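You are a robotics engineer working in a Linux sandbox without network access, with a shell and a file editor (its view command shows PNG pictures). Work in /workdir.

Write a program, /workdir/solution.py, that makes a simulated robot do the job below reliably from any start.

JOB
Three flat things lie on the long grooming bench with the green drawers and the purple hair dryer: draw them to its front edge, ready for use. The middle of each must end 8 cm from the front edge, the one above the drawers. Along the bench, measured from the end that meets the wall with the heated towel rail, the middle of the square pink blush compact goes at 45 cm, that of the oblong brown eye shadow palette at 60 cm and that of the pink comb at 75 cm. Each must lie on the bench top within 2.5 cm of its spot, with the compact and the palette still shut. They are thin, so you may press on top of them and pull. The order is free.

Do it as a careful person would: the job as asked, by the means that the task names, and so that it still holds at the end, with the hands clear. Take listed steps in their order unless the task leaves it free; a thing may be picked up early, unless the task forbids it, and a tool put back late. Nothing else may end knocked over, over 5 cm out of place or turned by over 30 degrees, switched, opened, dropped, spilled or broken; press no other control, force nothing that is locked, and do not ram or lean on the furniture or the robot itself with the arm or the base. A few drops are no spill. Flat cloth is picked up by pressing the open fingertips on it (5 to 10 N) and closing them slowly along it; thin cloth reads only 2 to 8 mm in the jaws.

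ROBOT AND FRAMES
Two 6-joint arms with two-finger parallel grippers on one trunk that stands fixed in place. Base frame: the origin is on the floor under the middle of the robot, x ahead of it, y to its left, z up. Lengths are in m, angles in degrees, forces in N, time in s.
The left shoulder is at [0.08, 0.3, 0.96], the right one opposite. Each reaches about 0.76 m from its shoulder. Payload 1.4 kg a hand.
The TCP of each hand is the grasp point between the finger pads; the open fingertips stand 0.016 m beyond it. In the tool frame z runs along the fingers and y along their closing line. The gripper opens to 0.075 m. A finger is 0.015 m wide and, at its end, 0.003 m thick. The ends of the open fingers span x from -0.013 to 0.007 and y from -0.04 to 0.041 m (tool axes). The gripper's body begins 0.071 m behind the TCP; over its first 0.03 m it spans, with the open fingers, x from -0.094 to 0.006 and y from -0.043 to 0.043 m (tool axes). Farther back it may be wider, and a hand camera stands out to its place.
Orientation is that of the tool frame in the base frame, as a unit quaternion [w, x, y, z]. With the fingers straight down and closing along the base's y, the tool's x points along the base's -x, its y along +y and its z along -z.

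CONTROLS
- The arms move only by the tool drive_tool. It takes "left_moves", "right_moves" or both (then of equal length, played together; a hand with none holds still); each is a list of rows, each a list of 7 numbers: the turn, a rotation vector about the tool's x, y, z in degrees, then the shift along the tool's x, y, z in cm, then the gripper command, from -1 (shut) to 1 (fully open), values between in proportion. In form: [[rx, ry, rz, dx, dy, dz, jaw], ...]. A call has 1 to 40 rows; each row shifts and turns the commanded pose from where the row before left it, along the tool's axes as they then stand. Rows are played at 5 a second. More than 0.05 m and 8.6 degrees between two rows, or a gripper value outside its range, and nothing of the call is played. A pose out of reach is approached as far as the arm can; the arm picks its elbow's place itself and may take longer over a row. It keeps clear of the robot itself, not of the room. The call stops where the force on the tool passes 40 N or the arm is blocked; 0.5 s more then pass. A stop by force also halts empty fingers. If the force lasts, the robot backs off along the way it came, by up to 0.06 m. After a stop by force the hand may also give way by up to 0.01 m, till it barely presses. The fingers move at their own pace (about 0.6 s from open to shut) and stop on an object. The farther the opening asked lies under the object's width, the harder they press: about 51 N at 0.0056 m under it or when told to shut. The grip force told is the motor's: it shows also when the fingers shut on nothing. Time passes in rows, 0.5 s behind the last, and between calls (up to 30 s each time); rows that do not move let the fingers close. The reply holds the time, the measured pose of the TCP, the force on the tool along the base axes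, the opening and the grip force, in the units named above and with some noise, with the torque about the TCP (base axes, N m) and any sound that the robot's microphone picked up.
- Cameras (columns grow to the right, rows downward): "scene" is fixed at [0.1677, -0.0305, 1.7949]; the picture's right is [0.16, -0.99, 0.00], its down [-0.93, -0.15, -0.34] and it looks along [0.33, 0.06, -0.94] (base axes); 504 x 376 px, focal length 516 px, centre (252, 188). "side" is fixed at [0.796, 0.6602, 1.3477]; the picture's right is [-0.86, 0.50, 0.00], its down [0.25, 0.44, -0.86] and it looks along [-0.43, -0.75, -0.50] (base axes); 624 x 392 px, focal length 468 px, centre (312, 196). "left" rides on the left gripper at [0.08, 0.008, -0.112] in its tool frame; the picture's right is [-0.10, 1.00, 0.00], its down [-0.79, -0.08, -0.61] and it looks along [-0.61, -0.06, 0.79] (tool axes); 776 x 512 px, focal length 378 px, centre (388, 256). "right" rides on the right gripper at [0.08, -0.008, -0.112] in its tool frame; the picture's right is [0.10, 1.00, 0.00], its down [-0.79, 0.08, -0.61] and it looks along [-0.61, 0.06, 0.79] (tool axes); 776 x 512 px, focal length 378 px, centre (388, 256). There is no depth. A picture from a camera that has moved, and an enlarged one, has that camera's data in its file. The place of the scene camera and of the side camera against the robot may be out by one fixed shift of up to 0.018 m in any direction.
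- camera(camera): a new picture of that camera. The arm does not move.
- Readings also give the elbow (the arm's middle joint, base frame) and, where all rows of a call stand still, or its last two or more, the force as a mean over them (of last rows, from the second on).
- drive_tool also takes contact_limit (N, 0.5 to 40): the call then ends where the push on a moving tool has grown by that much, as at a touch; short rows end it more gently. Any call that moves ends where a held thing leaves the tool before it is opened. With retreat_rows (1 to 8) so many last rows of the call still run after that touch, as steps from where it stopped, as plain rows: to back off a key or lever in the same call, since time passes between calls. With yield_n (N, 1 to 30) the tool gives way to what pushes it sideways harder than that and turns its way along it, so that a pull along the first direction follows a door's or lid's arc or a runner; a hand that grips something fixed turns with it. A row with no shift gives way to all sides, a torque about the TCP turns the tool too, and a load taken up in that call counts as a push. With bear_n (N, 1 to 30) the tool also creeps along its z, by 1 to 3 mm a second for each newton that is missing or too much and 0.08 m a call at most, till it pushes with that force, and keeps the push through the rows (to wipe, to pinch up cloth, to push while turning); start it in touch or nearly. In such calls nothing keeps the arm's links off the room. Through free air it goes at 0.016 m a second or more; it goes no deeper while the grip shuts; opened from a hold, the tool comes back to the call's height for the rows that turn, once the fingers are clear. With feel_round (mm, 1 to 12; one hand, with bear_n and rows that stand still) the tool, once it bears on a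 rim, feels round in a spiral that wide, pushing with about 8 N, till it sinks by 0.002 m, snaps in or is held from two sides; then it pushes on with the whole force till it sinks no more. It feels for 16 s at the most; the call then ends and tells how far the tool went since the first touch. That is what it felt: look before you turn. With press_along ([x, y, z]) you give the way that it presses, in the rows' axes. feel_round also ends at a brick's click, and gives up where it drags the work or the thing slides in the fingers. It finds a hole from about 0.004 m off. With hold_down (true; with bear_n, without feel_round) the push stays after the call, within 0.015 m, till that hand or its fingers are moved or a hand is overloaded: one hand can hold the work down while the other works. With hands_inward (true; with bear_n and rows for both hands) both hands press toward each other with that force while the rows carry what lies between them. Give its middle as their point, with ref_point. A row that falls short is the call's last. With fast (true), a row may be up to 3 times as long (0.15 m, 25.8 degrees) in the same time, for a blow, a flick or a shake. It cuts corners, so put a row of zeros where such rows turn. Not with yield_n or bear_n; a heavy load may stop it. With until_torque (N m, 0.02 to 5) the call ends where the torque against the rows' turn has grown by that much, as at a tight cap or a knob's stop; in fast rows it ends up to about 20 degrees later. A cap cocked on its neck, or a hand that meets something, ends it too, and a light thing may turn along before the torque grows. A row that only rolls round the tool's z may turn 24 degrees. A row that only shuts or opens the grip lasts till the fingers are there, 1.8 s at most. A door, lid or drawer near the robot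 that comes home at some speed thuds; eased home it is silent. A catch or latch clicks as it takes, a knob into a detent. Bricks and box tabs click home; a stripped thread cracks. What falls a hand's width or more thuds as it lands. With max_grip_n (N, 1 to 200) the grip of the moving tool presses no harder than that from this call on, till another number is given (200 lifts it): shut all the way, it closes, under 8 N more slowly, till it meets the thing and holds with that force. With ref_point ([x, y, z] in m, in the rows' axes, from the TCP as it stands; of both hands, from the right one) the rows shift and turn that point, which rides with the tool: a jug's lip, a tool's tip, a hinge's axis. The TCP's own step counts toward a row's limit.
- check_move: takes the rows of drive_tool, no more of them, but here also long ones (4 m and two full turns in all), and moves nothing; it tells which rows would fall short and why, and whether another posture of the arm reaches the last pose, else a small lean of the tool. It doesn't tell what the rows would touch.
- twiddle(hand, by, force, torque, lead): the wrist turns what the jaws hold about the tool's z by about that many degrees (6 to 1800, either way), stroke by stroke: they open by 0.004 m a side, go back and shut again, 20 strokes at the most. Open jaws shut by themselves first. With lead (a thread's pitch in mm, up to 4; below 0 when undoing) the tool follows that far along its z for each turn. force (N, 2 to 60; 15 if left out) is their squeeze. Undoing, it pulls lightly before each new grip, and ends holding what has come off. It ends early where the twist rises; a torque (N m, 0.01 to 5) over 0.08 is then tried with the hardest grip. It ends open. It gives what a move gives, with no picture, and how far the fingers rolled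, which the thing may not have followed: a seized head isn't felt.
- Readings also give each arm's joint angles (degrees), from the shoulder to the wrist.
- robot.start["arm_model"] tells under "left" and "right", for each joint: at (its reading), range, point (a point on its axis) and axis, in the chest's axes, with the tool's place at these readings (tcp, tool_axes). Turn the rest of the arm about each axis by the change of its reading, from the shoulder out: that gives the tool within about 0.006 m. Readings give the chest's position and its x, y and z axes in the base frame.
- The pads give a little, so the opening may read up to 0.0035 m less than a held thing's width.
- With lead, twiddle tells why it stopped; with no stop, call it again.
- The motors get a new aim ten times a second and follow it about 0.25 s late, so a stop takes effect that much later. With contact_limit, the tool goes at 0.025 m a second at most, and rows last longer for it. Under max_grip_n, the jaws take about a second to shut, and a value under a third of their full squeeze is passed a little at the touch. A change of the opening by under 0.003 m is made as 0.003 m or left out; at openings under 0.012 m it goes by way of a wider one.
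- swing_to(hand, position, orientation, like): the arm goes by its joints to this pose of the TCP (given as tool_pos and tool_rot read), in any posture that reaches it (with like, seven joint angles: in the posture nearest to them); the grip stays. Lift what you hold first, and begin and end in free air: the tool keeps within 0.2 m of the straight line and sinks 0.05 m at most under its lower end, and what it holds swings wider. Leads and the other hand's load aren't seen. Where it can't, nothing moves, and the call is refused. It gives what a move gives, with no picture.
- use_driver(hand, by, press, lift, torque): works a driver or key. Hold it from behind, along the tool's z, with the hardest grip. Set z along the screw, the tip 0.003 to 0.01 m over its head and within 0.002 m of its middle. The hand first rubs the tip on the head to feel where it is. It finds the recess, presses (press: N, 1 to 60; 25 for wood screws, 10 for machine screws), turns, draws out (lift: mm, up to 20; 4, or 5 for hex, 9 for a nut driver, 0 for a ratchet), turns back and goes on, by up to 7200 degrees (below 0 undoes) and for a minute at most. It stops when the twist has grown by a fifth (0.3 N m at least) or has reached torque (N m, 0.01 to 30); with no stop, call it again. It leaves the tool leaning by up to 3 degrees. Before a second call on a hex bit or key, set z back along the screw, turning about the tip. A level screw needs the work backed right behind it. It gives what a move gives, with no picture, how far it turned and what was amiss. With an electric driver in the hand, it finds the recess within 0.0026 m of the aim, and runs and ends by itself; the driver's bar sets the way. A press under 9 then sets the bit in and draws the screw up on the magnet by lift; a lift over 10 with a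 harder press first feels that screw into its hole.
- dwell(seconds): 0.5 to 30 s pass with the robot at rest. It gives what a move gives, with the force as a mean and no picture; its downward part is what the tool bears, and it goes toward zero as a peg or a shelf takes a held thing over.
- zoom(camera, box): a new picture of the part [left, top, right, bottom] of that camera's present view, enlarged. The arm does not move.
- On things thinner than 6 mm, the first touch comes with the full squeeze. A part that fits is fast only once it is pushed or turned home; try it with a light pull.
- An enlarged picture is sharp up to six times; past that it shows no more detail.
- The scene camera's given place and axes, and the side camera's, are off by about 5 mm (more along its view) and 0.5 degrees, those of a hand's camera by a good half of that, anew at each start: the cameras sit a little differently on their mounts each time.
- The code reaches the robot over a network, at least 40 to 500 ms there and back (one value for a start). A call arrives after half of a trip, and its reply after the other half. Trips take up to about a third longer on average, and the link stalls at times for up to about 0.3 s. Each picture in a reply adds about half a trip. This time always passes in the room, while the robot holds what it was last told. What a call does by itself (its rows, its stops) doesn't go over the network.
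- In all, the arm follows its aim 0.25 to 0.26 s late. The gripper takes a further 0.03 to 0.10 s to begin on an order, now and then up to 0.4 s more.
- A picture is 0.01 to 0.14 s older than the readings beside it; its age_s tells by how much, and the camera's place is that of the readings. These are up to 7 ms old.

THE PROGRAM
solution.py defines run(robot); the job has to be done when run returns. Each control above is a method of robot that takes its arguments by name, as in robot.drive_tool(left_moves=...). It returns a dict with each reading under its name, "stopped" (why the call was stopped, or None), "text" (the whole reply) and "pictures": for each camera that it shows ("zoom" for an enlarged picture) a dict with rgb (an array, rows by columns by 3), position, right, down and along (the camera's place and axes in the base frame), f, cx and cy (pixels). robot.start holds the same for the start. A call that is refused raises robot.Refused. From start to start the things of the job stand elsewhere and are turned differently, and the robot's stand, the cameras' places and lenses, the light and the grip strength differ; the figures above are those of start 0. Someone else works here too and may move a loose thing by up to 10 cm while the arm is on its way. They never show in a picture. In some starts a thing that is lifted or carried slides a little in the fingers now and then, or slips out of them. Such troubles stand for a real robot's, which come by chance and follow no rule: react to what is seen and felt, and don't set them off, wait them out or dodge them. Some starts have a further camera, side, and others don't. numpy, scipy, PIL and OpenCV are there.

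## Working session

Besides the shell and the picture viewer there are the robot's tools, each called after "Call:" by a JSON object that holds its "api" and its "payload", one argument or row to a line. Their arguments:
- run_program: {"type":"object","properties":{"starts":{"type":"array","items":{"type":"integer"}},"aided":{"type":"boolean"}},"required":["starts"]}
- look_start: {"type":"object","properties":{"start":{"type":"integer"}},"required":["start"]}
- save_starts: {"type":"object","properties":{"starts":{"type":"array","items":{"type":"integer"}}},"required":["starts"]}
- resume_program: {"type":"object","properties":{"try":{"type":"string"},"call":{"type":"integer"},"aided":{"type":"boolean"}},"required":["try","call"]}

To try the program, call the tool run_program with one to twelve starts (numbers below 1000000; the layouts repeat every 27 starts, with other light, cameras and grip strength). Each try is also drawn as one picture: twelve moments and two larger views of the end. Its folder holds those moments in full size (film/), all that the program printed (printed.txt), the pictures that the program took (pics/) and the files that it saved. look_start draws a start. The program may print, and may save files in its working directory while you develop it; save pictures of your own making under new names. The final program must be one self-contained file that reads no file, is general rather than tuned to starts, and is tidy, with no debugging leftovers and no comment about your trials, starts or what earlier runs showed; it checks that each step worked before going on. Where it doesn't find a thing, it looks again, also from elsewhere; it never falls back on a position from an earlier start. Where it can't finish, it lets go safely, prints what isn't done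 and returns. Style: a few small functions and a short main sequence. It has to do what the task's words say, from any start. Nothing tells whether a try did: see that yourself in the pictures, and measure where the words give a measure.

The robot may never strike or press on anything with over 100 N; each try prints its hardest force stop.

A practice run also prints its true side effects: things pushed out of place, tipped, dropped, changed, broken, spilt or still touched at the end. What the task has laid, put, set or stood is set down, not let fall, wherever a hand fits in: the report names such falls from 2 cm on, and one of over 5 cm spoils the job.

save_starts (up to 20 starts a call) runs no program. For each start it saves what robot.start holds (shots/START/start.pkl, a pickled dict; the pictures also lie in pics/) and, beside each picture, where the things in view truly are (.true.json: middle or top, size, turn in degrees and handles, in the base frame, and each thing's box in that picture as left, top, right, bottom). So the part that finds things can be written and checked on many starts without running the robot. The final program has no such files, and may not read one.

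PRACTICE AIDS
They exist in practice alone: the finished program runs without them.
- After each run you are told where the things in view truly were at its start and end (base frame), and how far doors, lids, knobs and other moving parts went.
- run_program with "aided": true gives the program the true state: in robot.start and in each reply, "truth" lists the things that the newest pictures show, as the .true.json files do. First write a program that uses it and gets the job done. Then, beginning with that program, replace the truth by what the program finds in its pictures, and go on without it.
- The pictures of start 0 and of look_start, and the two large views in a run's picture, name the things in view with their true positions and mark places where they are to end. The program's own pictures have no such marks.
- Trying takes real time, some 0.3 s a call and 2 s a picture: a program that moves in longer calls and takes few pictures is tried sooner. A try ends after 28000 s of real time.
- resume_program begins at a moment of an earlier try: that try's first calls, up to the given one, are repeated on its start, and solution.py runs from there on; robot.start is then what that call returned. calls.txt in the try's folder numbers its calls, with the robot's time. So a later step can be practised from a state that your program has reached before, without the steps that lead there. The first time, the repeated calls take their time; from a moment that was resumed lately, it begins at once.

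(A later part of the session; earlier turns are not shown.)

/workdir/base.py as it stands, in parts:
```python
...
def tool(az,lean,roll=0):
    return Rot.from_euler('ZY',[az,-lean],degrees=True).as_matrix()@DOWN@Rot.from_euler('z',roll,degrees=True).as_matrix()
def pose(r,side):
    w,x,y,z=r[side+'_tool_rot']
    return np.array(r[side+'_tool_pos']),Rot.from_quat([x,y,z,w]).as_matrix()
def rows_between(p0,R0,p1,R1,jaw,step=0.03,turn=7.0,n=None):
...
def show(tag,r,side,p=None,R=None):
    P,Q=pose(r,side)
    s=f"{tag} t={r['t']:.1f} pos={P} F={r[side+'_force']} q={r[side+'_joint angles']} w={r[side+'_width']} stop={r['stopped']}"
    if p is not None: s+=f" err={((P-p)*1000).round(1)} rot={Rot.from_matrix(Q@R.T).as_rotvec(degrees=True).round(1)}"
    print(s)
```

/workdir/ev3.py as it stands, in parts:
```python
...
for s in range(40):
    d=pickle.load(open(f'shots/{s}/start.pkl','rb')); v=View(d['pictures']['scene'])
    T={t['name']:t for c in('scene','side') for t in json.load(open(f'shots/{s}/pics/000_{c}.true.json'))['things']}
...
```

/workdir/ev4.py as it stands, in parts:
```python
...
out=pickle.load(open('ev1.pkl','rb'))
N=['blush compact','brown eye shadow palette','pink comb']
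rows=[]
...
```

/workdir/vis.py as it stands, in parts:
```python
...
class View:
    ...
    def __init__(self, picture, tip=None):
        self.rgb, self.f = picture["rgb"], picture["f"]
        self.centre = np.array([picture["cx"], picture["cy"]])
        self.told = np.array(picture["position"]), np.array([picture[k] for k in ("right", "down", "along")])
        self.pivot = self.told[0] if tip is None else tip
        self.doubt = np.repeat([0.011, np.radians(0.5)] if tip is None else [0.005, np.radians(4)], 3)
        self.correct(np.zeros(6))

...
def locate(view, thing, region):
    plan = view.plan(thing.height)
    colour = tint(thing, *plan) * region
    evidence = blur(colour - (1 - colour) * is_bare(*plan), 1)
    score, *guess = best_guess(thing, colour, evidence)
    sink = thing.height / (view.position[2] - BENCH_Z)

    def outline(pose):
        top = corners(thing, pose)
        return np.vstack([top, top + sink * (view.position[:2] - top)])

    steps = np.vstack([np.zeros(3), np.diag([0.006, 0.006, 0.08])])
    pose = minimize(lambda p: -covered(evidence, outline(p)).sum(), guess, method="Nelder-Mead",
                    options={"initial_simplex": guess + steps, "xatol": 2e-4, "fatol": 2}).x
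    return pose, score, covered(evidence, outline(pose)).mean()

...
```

View /workdir/view/a.png

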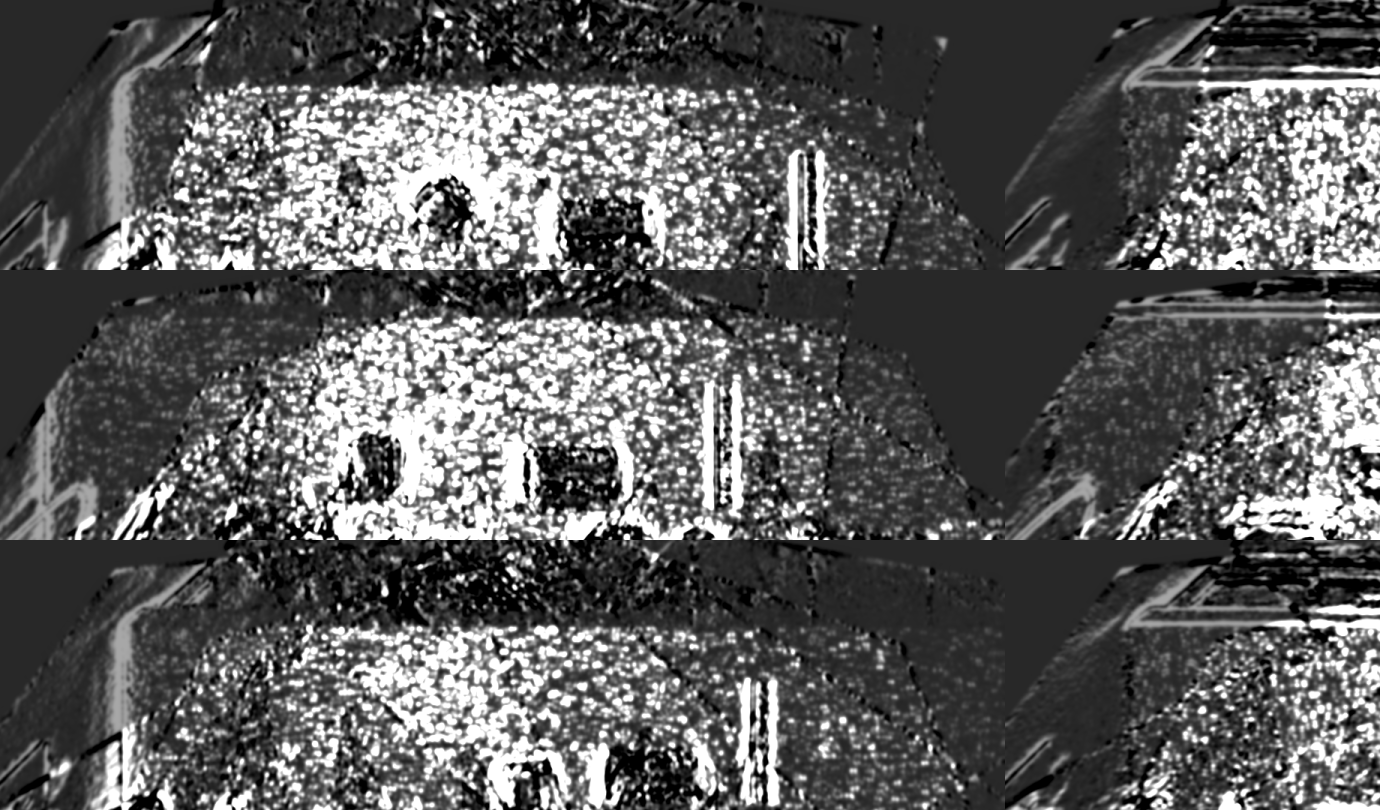

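```bash
cd /workdir
cat > solution.py <<'E'
"""Draw the compact, the palette and the comb to their spots at the grooming bench's front edge.

All pictures are tied to one map of the bench top by its speckled pattern, which corrects the
cameras' and the hands' poses. The front edge and the wall end are measured on that map. Each
thing is then pressed with the shut fingertips and slid to its spot under the hand's camera.
"""
import itertools
from collections import namedtuple

import cv2
import numpy as np
from scipy.optimize import least_squares, minimize
from scipy.spatial.distance import cdist
from scipy.spatial.transform import Rotation

Thing = namedtuple("Thing", "name colour length width height from_wall")
THINGS = (Thing("blush compact", "pink", 0.066, 0.066, 0.017, 0.45),
          Thing("eye shadow palette", "brown", 0.125, 0.066, 0.015, 0.60),
          Thing("comb", "pink", 0.160, 0.031, 0.004, 0.75))
FROM_EDGE = 0.08
ALLOWED, GOOD, EXACT = 0.025, 0.011, 0.004      # distances from a spot: the job's, left alone, aimed for
BENCH_Z = 0.88

# The map's grid: rows go along the base's x, columns along its y.
CELL = 0.001
ORIGIN = np.array([0.25, -0.88])
XS, YS = ORIGIN[0] + CELL * np.arange(560), ORIGIN[1] + CELL * np.arange(1480)
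GRID = np.stack(np.meshgrid(XS, YS, indexing="ij"), -1)

TIP = np.array([-0.003, 0.0, 0.016])            # middle of the shut fingers' end, in the tool frame
WRIST = np.array([-0.046, 0.0, -0.24])          # the wrist joint, in the tool frame
SPAN = 0.495                                    # from shoulder to wrist, with the elbow still bent
PRESS_N = 3
HOVER = 0.04
UP = np.array([0.0, 0.0, 1.0])

# Where the hands look from: side, fingertip position and (heading, lean, roll).
LOOKOUTS = (("left", (0.29, 0.30, 1.085), (0, 22, 0)), ("left", (0.33, 0.18, 1.085), (-10, 22, 0)),
            ("right", (0.33, -0.18, 1.085), (10, 22, 0)), ("right", (0.32, -0.31, 1.085), (-14, 22, 0)),
            ("right", (0.40, -0.32, 1.065), (0, 20, 35)))
MORE_LOOKOUTS = (("left", (0.40, 0.36, 1.07), (0, 20, -25)), ("left", (0.40, 0.12, 1.06), (-25, 22, 0)),
                 ("right", (0.40, -0.12, 1.06), (25, 22, 0)), ("right", (0.44, -0.34, 1.08), (-5, 24, 55)))


class Trouble(Exception):
    """A step did not work as planned."""


# ---------------------------------------------------------------- pictures and the map

class View:
    """A picture with its camera's pose, which is corrected by a shift and a turn about a pivot."""

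    def __init__(self, picture, tip=None):
        self.rgb, self.f = picture["rgb"], picture["f"]
        self.centre = np.array([picture["cx"], picture["cy"]])
        self.told = np.array(picture["position"]), np.array([picture[k] for k in ("right", "down", "along")])
        self.pivot = self.told[0] if tip is None else tip
        self.doubt = np.repeat([0.011, np.radians(0.5)] if tip is None else [0.005, np.radians(4)], 3)
        self.marks = None
        self.correct(np.zeros(6))

    def correct(self, error):
        self.error = np.array(error)
        turn = Rotation.from_rotvec(self.error[3:]).as_matrix()
        self.position = self.pivot + self.error[:3] + turn @ (self.told[0] - self.pivot)
        self.axes = self.told[1] @ turn.T
        return self

    def project(self, places, height=0.0):
        points = np.concatenate([places, np.full_like(places[..., :1], BENCH_Z + height)], -1)
        seen = (points - self.position) @ self.axes.T
        return seen[..., :2] / np.maximum(seen[..., 2:], 1e-3) * self.f + self.centre

    def cast(self, pixels):
        rays = np.c_[(pixels - self.centre) / self.f, np.ones(len(pixels))] @ self.axes
        return (self.position + rays * (BENCH_Z - self.position[2]) / rays[:, 2:])[:, :2]

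    def plan(self, height=0.0):
        """Brightness, redness and blueness on the map's grid, as logarithms against the bench top's."""
        rgb = cv2.remap(self.rgb, (self.project(GRID, height) - 0.5).astype(np.float32), None, cv2.INTER_LINEAR)
        logs = np.log(rgb.astype(np.float32) + 4)
        strip = logs[(XS > 0.38) & (XS < 0.62)][::3, ::3].reshape(-1, 3)
        white = np.median(strip[strip[:, 1] >= np.percentile(strip[:, 1], 99.5) - 0.3], 0)
        red, green, blue = np.moveaxis(logs - white, -1, 0)
        shown = rgb.any(2)
        return np.where(shown, green, -9), blur(red - green, 1) * shown, blur(blue - green, 1) * shown


def blur(image, cells):
    return cv2.GaussianBlur(image.astype(np.float32), (0, 0), cells)


def morph(image, operation, cells):
    disc = cv2.getStructuringElement(cv2.MORPH_ELLIPSE, (cells, cells))
    return cv2.morphologyEx(image.astype(np.float32), operation, disc)


def is_bare(light, red, blue):
    return (light > -0.6) & (np.abs(red) < 0.07) & (np.abs(blue) < 0.12)


def speckle(light, mask):
    """The fine pattern of a plan within a mask, from -1 to 1."""
    fine, coarse = (blur(light * mask, cells) / (blur(mask, cells) + 1e-6) for cells in (1.2, 6))
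    return np.clip((fine - coarse) * mask / 0.1, -1, 1)


def landmarks(view):
    """Pixels and descriptors of the bench top's speckles."""
    plan = view.plan()
    bare = morph(morph(is_bare(*plan), cv2.MORPH_CLOSE, 5), cv2.MORPH_ERODE, 5)
    image = (128 + 127 * speckle(plan[0], bare)).astype(np.uint8)
    points, codes = cv2.SIFT_create(contrastThreshold=0.02).detectAndCompute(image, bare.astype(np.uint8))
    return view.project(ORIGIN + CELL * np.reshape([p.pt[::-1] for p in points], (-1, 2))), codes


def link(a, b, least=12):
    """The two views with their pixels that show the same speckles, or None."""
    (pixels_a, codes_a), (pixels_b, codes_b) = a.marks, b.marks
    if min(len(pixels_a), len(pixels_b)) < least:
        return None
    on_a, on_b = a.cast(pixels_a), b.cast(pixels_b)
    matches = cv2.BFMatcher().knnMatch(codes_a, codes_b, 2, mask=(cdist(on_a, on_b) < 0.15).astype(np.uint8))
    pairs = [(m[0].queryIdx, m[0].trainIdx) for m in matches if len(m) == 2 and m[0].distance < 0.8 * m[1].distance]
    if len(pairs) < least:
        return None
    i, j = np.transpose(pairs)
    good = cv2.findHomography(on_a[i], on_b[j], cv2.RANSAC, 0.0015)[1].ravel() > 0
    return (a, b, pixels_a[i[good]], pixels_b[j[good]]) if len(set(j[good])) >= least else None


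def register(views, fixed=()):
    """Correct the views' poses until they agree with each other and with the fixed ones."""
    for view in views:
        view.marks = landmarks(view)
    pairs = [*itertools.combinations(views, 2), *itertools.product(views, fixed)]
    links = [found for found in itertools.starmap(link, pairs) if found]

    def misfit(errors):
        doubts = [view.correct(error).error / view.doubt for view, error in zip(views, errors.reshape(-1, 6))]
        return np.concatenate(doubts + [(a.project(b.cast(in_b)) - in_a).ravel() for a, b, in_a, in_b in links])

    if not all(any(view in found[:2] for found in links) for view in views):
        raise Trouble("a picture does not match the bench top's pattern")
    misfit(least_squares(misfit, np.concatenate([view.error for view in views]), x_scale=0.01, loss="soft_l1").x)


def scene_view(robot):
    """The scene camera's picture at twice its usual sharpness, from four enlargements."""
    height, width = np.array(robot.start["pictures"]["scene"]["rgb"].shape[:2]) // 2
    tiles = [[robot.zoom(camera="scene", box=[int(v) for v in (x, y, x + width, y + height)])["pictures"]["zoom"]
              for x in (0, width)] for y in (0, height)]
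    return View(dict(tiles[0][0], rgb=np.vstack([np.hstack([tile["rgb"] for tile in row]) for row in tiles])))


# ---------------------------------------------------------------- the bench

def agreement(plans, axis):
    """Per cell: how the views' patterns agree across an axis, how they would at best, and if two show it."""
    masks = [morph((light > -1) & (np.abs(red) < 0.15), cv2.MORPH_ERODE, 3) for light, red, _ in plans]
    slopes = np.array([np.gradient(speckle(plan[0], mask), axis=1 - axis) for plan, mask in zip(plans, masks)])
    slopes = np.clip(slopes, -0.2, 0.2) * masks
    power = (slopes ** 2).sum(0)
    return np.array([slopes.sum(0) ** 2 - power, (sum(masks) - 1) * power, sum(plan[0] > -9 for plan in plans) > 1])


def pattern_end(band):
    """Going toward the first row of a band, the row where the views stop sharing a pattern; else None."""
    shared, best, shown = band.mean(2)
    likeness = shared / (best + 1e-4)
    gain = np.where(shown > 0.3, likeness - np.percentile(likeness, 90) / 2, 0)
    end = int(np.cumsum(gain).argmin())
    clear = end > 15 and shown[end - 15] > 0.3 and likeness[end:end + 30].mean() > 0.25
    return end if clear else None


class Bench:
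    """The front corner at the wall and the bench's axes, measured on registered views."""

    def __init__(self, views):
        self.views = views
        plans = [view.plan() for view in views]
        ahead = agreement(plans, 0)[:, XS < 0.52]
        ends = [(y, pattern_end(ahead[:, :, np.abs(YS - y) < 0.07])) for y in np.arange(-0.4, 0.41, 0.1)]
        edge = np.array([(y, XS[end]) for y, end in ends if end])
        if len(edge) < 4:
            raise Trouble("the bench's front edge is not seen")
        slope = np.median([(a[1] - b[1]) / (a[0] - b[0]) for a, b in itertools.combinations(edge, 2)])
        front = np.median(edge[:, 1] - slope * edge[:, 0])
        self.along, self.inward = np.array([[slope, 1], [1, -slope]]) / np.hypot(slope, 1)
        band = np.abs(XS - (front - 0.6 * slope + 0.1)) < 0.085
        end = pattern_end(agreement(plans, 1)[:, band][:, :, YS < -0.2].transpose(0, 2, 1))
        if end is None:
            raise Trouble("the bench's end at the wall is not seen")
        self.corner = np.array([front + slope * YS[end], YS[end]]) - 0.1 * self.inward[1] * self.along
        self.region = ((GRID - self.corner) @ self.inward > -0.03) & ((GRID - self.corner) @ self.along > 0)

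    def spot(self, thing):
        return self.corner + thing.from_wall * self.along + FROM_EDGE * self.inward

    def miss(self, thing, pose):
        return np.linalg.norm(pose[:2] - self.spot(thing))


# ---------------------------------------------------------------- the things; a pose is (x, y, yaw)

def corners(thing, pose, margin=0.0):
    c, s = np.cos(pose[2]), np.sin(pose[2])
    half = np.array([thing.length, thing.width]) / 2 + margin
    return pose[:2] + np.array([[1, 1], [1, -1], [-1, -1], [-1, 1]]) * half @ np.array([[c, s], [-s, c]])


def depth_inside(thing, pose, point):
    """How far a point lies within the thing's outline (below zero: outside)."""
    return cv2.pointPolygonTest(corners(thing, pose).astype(np.float32), tuple(map(float, point[:2])), True)


def hull_mask(points):
    mask = np.zeros(GRID.shape[:2], np.uint8)
    cells = (points - ORIGIN)[:, ::-1] / CELL
    return cv2.fillConvexPoly(mask, cv2.convexHull((cells * 16).astype(np.int32)), 1, shift=4).view(bool)


def likeness_of_colour(thing, light, red, blue):
    if thing.colour == "pink":
        like = np.clip((red - 0.06) / 0.08, 0, 1) * (blue > 0) * (light > -0.9)
    else:
        like = np.clip((red - 0.08) / 0.1, 0, 1) * (blue < -0.4 * red) * (light < -0.2)
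    return morph(like, cv2.MORPH_CLOSE, 9)


def rough_pose(thing, colour, evidence):
    """Score and pose of the best place where the thing's outline is full of its colour and its rim is not."""
    colour, evidence = (cv2.resize(a, None, fx=0.25, fy=0.25, interpolation=cv2.INTER_AREA) for a in (colour, evidence))
    x, y = np.mgrid[-28:29, -28:29] * 4 * CELL
    guesses = []
    for yaw in np.radians(np.arange(0, 180, 6)):
        c, s = np.cos(yaw), np.sin(yaw)
        out = np.maximum(np.abs(x * c + y * s) - thing.length / 2, np.abs(y * c - x * s) - thing.width / 2)
        inside, rim = (mask / mask.sum() for mask in (out < 0, (out > 0.008) & (out < 0.022)))
        score = cv2.filter2D(evidence, -1, inside) - 1.5 * cv2.filter2D(colour, -1, rim)
        cell = np.unravel_index(score.argmax(), score.shape)
        guesses.append((score[cell], *(ORIGIN + (4 * np.array(cell) + 1.5) * CELL), yaw))
    return max(guesses)


def locate(view, thing, region, least=0.45):
    """The thing's pose in a view, or None; what the fingers hide counts neither for nor against."""
    plan = view.plan(thing.height)
    colour = likeness_of_colour(thing, *plan) * region
    evidence = blur(colour - (1 - colour) * is_bare(*plan), 1)
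    score, *guess = rough_pose(thing, colour, evidence)
    parallax = thing.height / (view.position[2] - BENCH_Z)

    def misfit(pose):
        top = corners(thing, pose)
        return -evidence[hull_mask(np.vstack([top, top + parallax * (view.position[:2] - top)]))].sum()

    print("      locate", thing.name, round(score, 2))  # DEV
    if score < least:
        return None
    simplex = guess + np.vstack([np.zeros(3), np.diag([0.006, 0.006, 0.08])])
    return minimize(misfit, guess, method="Nelder-Mead", options=dict(initial_simplex=simplex, xatol=2e-4, fatol=2)).x


def plan_route(bench, scene, poses, thing):
    """Cost and waypoints of the way to the thing's spot that keeps clearest of everything else."""
    pose, spot = poses[thing], bench.spot(thing)
    light, red, blue = scene.plan()
    taken = ((np.abs(red) > 0.12) | (np.abs(blue) > 0.18)) & (light > -2.5) & bench.region
    for other in poses:
        taken |= hull_mask(corners(other, poses[other]))
    taken &= ~hull_mask(corners(thing, pose, 0.008))

    def cost(route):
        stops = [pose[:2], *route]
        legs = [np.vstack([corners(thing, np.append(stop, pose[2]), 0.015) for stop in leg])
                for leg in zip(stops, stops[1:])]
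        swept = np.any([hull_mask(leg) for leg in legs], 0)
        return 200 * CELL ** 2 * (swept & taken).sum() + np.linalg.norm(np.diff(stops, axis=0), axis=1).sum()

    across = (pose[:2] - spot) @ bench.along
    detours = [[spot + side * bench.along + depth * bench.inward, spot]
               for side in np.linspace(0, across, 5) for depth in (0, 0.03, 0.06, 0.09, 0.13)]
    route = min([[spot], *detours], key=lambda route: cost(route) + 0.01 * len(route))
    return cost(route) - np.linalg.norm(pose[:2] - spot), route


# ---------------------------------------------------------------- the arms

def tool_axes(heading, lean, roll):
    """Fingers down, leaning outward along a heading, then rolled about their own axis."""
    return Rotation.from_euler("ZYZ", [heading, 180 - lean, roll], degrees=True).as_matrix()


class Arm:
    """One arm: where its fingertip is told to be (aim), is read to be (tip), and that reading's error."""

    def __init__(self, robot, side):
        self.robot, self.side = robot, side
        self.sign = 1 if side == "left" else -1
        self.base = np.array([0.06, 0.3 * self.sign])
        self.error, self.heading, self.pressing = np.zeros(6), 0.0, False
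        self.read(robot.start)
        self.aim, self.aim_axes = self.tip, self.axes

    def read(self, reply):
        w, x, y, z = reply[self.side + "_tool_rot"]
        self.axes = Rotation.from_quat([x, y, z, w]).as_matrix()
        self.tip = reply[self.side + "_tool_pos"] + self.axes @ TIP

    def on_map(self):
        return self.tip + self.error[:3]

    def distance(self, point):
        return np.linalg.norm(point[:2] - self.base)

    def move(self, aim, axes, step=0.03, rows=1, **options):
        """Go straight to a pose of the fingertip, with the fingers shut."""
        shift = (aim - axes @ TIP) - (self.aim - self.aim_axes @ TIP)
        turn = Rotation.from_matrix(self.aim_axes.T @ axes).as_rotvec(degrees=True)
        rows = int(np.ceil(max(rows, np.linalg.norm(shift) / step, np.linalg.norm(turn) / 7)))
        frames = self.aim_axes @ Rotation.from_rotvec(np.outer(np.arange(rows), turn / rows), degrees=True).as_matrix()
        moves = [np.r_[turn / rows, 100 * shift @ frame / rows, -1].tolist() for frame in frames]
        reply = self.robot.drive_tool(**{self.side + "_moves": moves}, **options)
        self.read(reply)
        self.aim, self.aim_axes = np.array(aim), axes
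        print("     ", self.side, f"t={reply['t']:.0f}", "tip", (self.on_map() * 1000).round(), "lag", ((self.tip - aim) * 1000).round(), "lean", round(np.degrees(np.arccos(-axes[2, 2]))), round(np.degrees(np.arccos(-(Rotation.from_rotvec(self.error[3:]).as_matrix() @ self.axes)[2, 2]))), "F", reply[self.side + "_force"], "q4", reply[self.side + "_joint angles"][3], bool(options))  # DEV
        if reply["stopped"]:
            self.aim, self.aim_axes = self.tip, self.axes
            raise Trouble(f"the {self.side} arm was stopped: {reply['stopped']}")

    def working_axes(self, aim):
        """As upright as the reach allows, for the fingertips grip only then; the camera is at the side."""
        for lean in np.arange(12, 46, 0.5):
            axes = tool_axes(self.heading, lean, 90 * self.sign)
            wrist = aim + axes @ (WRIST - TIP)
            if np.hypot(self.distance(wrist) - 0.02, wrist[2] - 0.96) < SPAN:
                return axes
        raise Trouble("the place is out of reach")

    def go(self, point, step=0.03):
        """Move the fingertip through the air to a point of the map."""
        aim = point - self.error[:3]
        self.move(aim, self.working_axes(aim), step)

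    def nudge(self, shift, step=0.01):
        self.move(self.aim + shift, self.working_axes(self.aim + shift), step)

    def bear(self, shift, rows=2):
        """Shift the fingertip sideways while it presses straight down."""
        self.pressing = True
        aim = self.aim + np.append(shift, 0)
        self.move(aim, self.working_axes(aim), 0.007, rows, bear_n=PRESS_N, press_along=(-UP @ self.aim_axes).tolist())

    def lift(self):
        """Raise the fingertip; after pressing, first let the arm's spring go slack where it stands."""
        if self.pressing:
            self.pressing = False
            self.aim = np.append(self.aim[:2], self.tip[2] - 0.03)
            self.move(self.tip, self.axes, rows=3)
        aim = self.aim + HOVER * UP
        self.move(aim, self.aim_axes, 0.015)
        self.aim = np.append(self.aim[:2], self.tip[2])

    def park(self):
        if self.tip[2] < BENCH_Z + 0.08:
            self.move(np.array([self.aim[0] - 0.02, self.aim[1], BENCH_Z + 0.11]), self.aim_axes)
        self.move(np.array([0.22, 0.3 * self.sign, 1.04]), tool_axes(0, 15, 0))

    def picture(self):
        return View(self.robot.camera(camera=self.side)["pictures"][self.side], self.tip).correct(self.error)

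    def look(self, bench):
        """A picture that is tied to the map; it also tells where the fingertip truly is."""
        view = self.picture()
        register([view], bench.views)
        self.error = view.error
        return view


# ---------------------------------------------------------------- the job

def tour(arms, lookouts):
    """Bring the hands to their lookouts in turn and yield the arm that stands at each."""
    for side, group in itertools.groupby(lookouts, key=lambda lookout: lookout[0]):
        for _, point, angles in group:
            arms[side].move(np.array(point), tool_axes(*angles))
            yield arms[side]
        arms[side].park()


def survey(robot, arms):
    """Map the bench top and measure its edges, with further pictures where the first do not do."""
    views = []
    for lookouts in (LOOKOUTS, MORE_LOOKOUTS):
        views += [arm.picture() for arm in tour(arms, lookouts)]
        scene = scene_view(robot)
        try:
            register([*views, scene])
            return Bench([*views, scene])
        except Trouble as trouble:
            print("Survey:", trouble)
    raise Trouble("the bench could not be measured")


def find_things(robot, arms, bench):
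    """The scene camera's view and the poses of the things; the hands look for those that it misses."""
    scene = View(robot.camera(camera="scene")["pictures"]["scene"]).correct(bench.views[-1].error)
    poses = {thing: locate(scene, thing, bench.region, 0.7) for thing in THINGS}
    for lookout in (*LOOKOUTS[:3], *MORE_LOOKOUTS[:3]):
        missing = [thing for thing in THINGS if poses[thing] is None]
        for arm in tour(arms, [lookout] if missing else []):
            view = arm.look(bench)
            poses.update({thing: locate(view, thing, bench.region, 0.6) for thing in missing})
    return scene, {thing: pose for thing, pose in poses.items() if pose is not None}


def sight(arm, bench, thing):
    pose = locate(arm.look(bench), thing, bench.region)
    if pose is None:
        raise Trouble(f"the {thing.name} is not under the hand")
    print("    sight", thing.name, (pose[:2] * 1000).round(), round(np.degrees(pose[2])), "miss", round(1000 * bench.miss(thing, pose)), "tip", (arm.on_map() * 1000).round(), "err", (arm.error[:3] * 1000).round(), np.degrees(arm.error[3:]).round(1))  # DEV
    return pose


def press_point(arm, thing, pose):
    """The middle of the thing's top, or where that is far off, a nearer point that is well on it."""
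    toward = (arm.base - pose[:2]) / arm.distance(pose)
    points = pose[:2] + np.outer(np.linspace(0, np.clip(arm.distance(pose) - 0.55, 0, 0.03), 7), toward)
    points = [point for point in points if depth_inside(thing, pose, point) >= min(thing.width / 2 - 0.003, 0.019)]
    return np.append(points[-1], BENCH_Z + thing.height)


def press(arm, bench, thing, pose):
    """Put the fingertip on the thing, seen there at the last moment, and press."""
    point = press_point(arm, thing, pose)
    arm.heading = np.degrees(np.arctan2(*(point[:2] - arm.base)[::-1]))
    if arm.distance(arm.tip) < 0.3:
        arm.go(point + [-0.03, 0, 0.09])
    arm.go(point + HOVER * UP, 0.015)
    for height in (HOVER / 2, 0.008):
        seen = sight(arm, bench, thing)
        if np.linalg.norm(seen[:2] - pose[:2]) > 0.012:
            raise Trouble(f"the {thing.name} has moved")
        arm.nudge(press_point(arm, thing, seen) + height * UP - arm.on_map())
    arm.bear(np.zeros(2), rows=12)


def slide(arm, shift):
    """Move the pressing fingertip by a shift; it trails its aim, so go on until it is read to be there."""
    target, level = arm.tip[:2] + shift, arm.tip[2]
    for _ in range(12):
        gap = target - arm.tip[:2]
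        if np.linalg.norm(gap) < 0.003:
            return
        arm.bear(gap * min(1, 0.035 / np.linalg.norm(gap)))
        if arm.tip[2] < level - 0.011:
            raise Trouble("the fingertip slid off")


def draw(arm, bench, thing, pose, route):
    """Press on the thing, pull it along the route while watching it, and let go."""
    press(arm, bench, thing, pose)
    pose = sight(arm, bench, thing)
    for waypoint in route:
        for _ in range(4):
            if depth_inside(thing, pose, arm.on_map()) < 0.003:
                raise Trouble(f"the fingertip is not well on the {thing.name}")
            gap = waypoint - pose[:2]
            if np.linalg.norm(gap) < EXACT:
                break
            slide(arm, gap * min(1, 0.09 / np.linalg.norm(gap)))
            pose = sight(arm, bench, thing)
    arm.lift()


def draw_next(arms, bench, scene, poses, waiting):
    """Draw the thing that has the clearest way, with the arm that reaches it best."""
    routes = {thing: plan_route(bench, scene, poses, thing) for thing in waiting}
    thing = min(waiting, key=lambda thing: routes[thing][0])
    arm = min(arms.values(), key=lambda arm: max(arm.distance(poses[thing]), arm.distance(bench.spot(thing))))
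    print(f"Drawing the {thing.name} with the {arm.side} hand.")
    print("    routes", {t.name: (round(c, 3), np.round(r, 3).tolist()) for t, (c, r) in routes.items()})  # DEV
    try:
        draw(arm, bench, thing, poses[thing], routes[thing][1])
    except Trouble as trouble:
        print("Letting go:", trouble)
        arm.lift()
    arm.park()


def report(bench, poses):
    for thing in THINGS:
        if thing not in poses:
            print(f"NOT DONE: the {thing.name} was not found.")
        else:
            miss = bench.miss(thing, poses[thing])
            print(f"{'Done' if miss < ALLOWED else 'NOT DONE'}: the {thing.name} lies {100 * miss:.1f} cm from its spot.")


def run(robot):
    arms = {side: Arm(robot, side) for side in ("left", "right")}
    for arm in arms.values():
        arm.move(arm.aim + 0.1 * UP, arm.aim_axes)
    bench = survey(robot, arms)
    print("    corner", bench.corner.round(4), bench.along.round(4))  # DEV
    scene, poses = find_things(robot, arms, bench)
    for _ in range(12):
        waiting = [thing for thing in poses if bench.miss(thing, poses[thing]) > GOOD]
        if not waiting:
            break
        draw_next(arms, bench, scene, poses, waiting)
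        scene, poses = find_things(robot, arms, bench)
    report(bench, poses)
E
cat > ev5.py <<'E'
import pickle,glob,time,numpy as np
import solution as S, base
assert np.allclose(S.tool_axes(20,30,40),base.tool(20,30,40))
for f in sorted(glob.glob('runs/00[89]_*/log.pkl')):
    log=pickle.load(open(f,'rb')); t=time.time()
    zs=[log['zoom%d'%i] for i in range(4)]
    V=[S.View(p,p['tcp']+p['R']@S.TIP) for k,p in log.items() if k[:4] in('left','righ')]+[S.View(dict(zs[0],rgb=np.vstack([np.hstack([zs[0]['rgb'],zs[1]['rgb']]),np.hstack([zs[2]['rgb'],zs[3]['rgb']])])))]
    S.register(V); t1=time.time()
    T={t['name']:t for t in log['truth']}; c=np.array(T['clips drawer']['centre'][:2])-[0.195,0.301]
    try: B=S.Bench(V)
    except S.Trouble as e: print(f,e); continue
    S.print=lambda *a:None
    P={th:S.locate(V[-1],th,B.region) for th in S.THINGS}
    rel=[((P[th][:2]-B.spot(th))-(np.array(T[n]['centre'][:2])-c-[0.08,th.from_wall]))*1000 for th,n in zip(S.THINGS,['blush compact','brown eye shadow palette','pink comb'])]
    t2=time.time(); R=[S.plan_route(B,V[-1],P,th) for th in S.THINGS]
    print(f[9:16],((B.corner-c)*1000).round(1),round(B.along[0],4),np.round(rel,1).tolist(),[(round(float(a),3),len(b)) for a,b in R],round(t1-t,1),round(t2-t1,1),round(time.time()-t2,1))
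E
python3 ev5.py
```

```text
start3/ [ 5.  -5.2] -0.0025 [[-0.4, 2.8], [-1.1, 3.1], [-1.8, 4.4]] [(0.0, 1), (0.0, 1), (0.0, 1)] 4.7 1.2 0.2
runs/009_start14/log.pkl the bench's end at the wall is not seen
start16 [ 3.6 -4.7] 0.0029 [[-1.3, 3.5], [-1.0, 2.9], [-2.0, 6.0]] [(0.026, 1), (0.003, 2), (-0.0, 1)] 6.1 1.2 0.2
start18 [ 4. -2.] 0.0 [[-1.7, 0.5], [-1.8, 1.1], [-3.0, 2.2]] [(0.005, 1), (0.0, 1), (0.0, 1)] 6.1 1.3 0.2
start20 [2.4 8.4] 0.0042 [[-0.8, -9.5], [-0.6, -9.2], [-1.9, -7.0]] [(0.002, 1), (0.0, 1), (0.039, 2)] 4.7 1.2 0.2
start31 [10.4 -3.5] -0.005 [[-1.5, -1.1], [-2.4, -1.7], [-3.6, -0.6]] [(0.0, 1), (0.0, 1), (0.025, 1)] 6.7 1.4 0.2
start6/ [3.2 3.5] 0.0046 [[-1.5, -4.0], [-0.4, -4.9], [-0.4, -4.2]] [(0.0, 1), (0.005, 2), (0.109, 2)] 4.7 1.3 0.2
start8/ [ 7.1 -0.3] -0.0033 [[-1.6, 1.6], [-0.9, 1.7], [-2.7, 3.1]] [(0.016, 1), (0.0, 1), (0.0, 1)] 6.5 1.3 0.2
```

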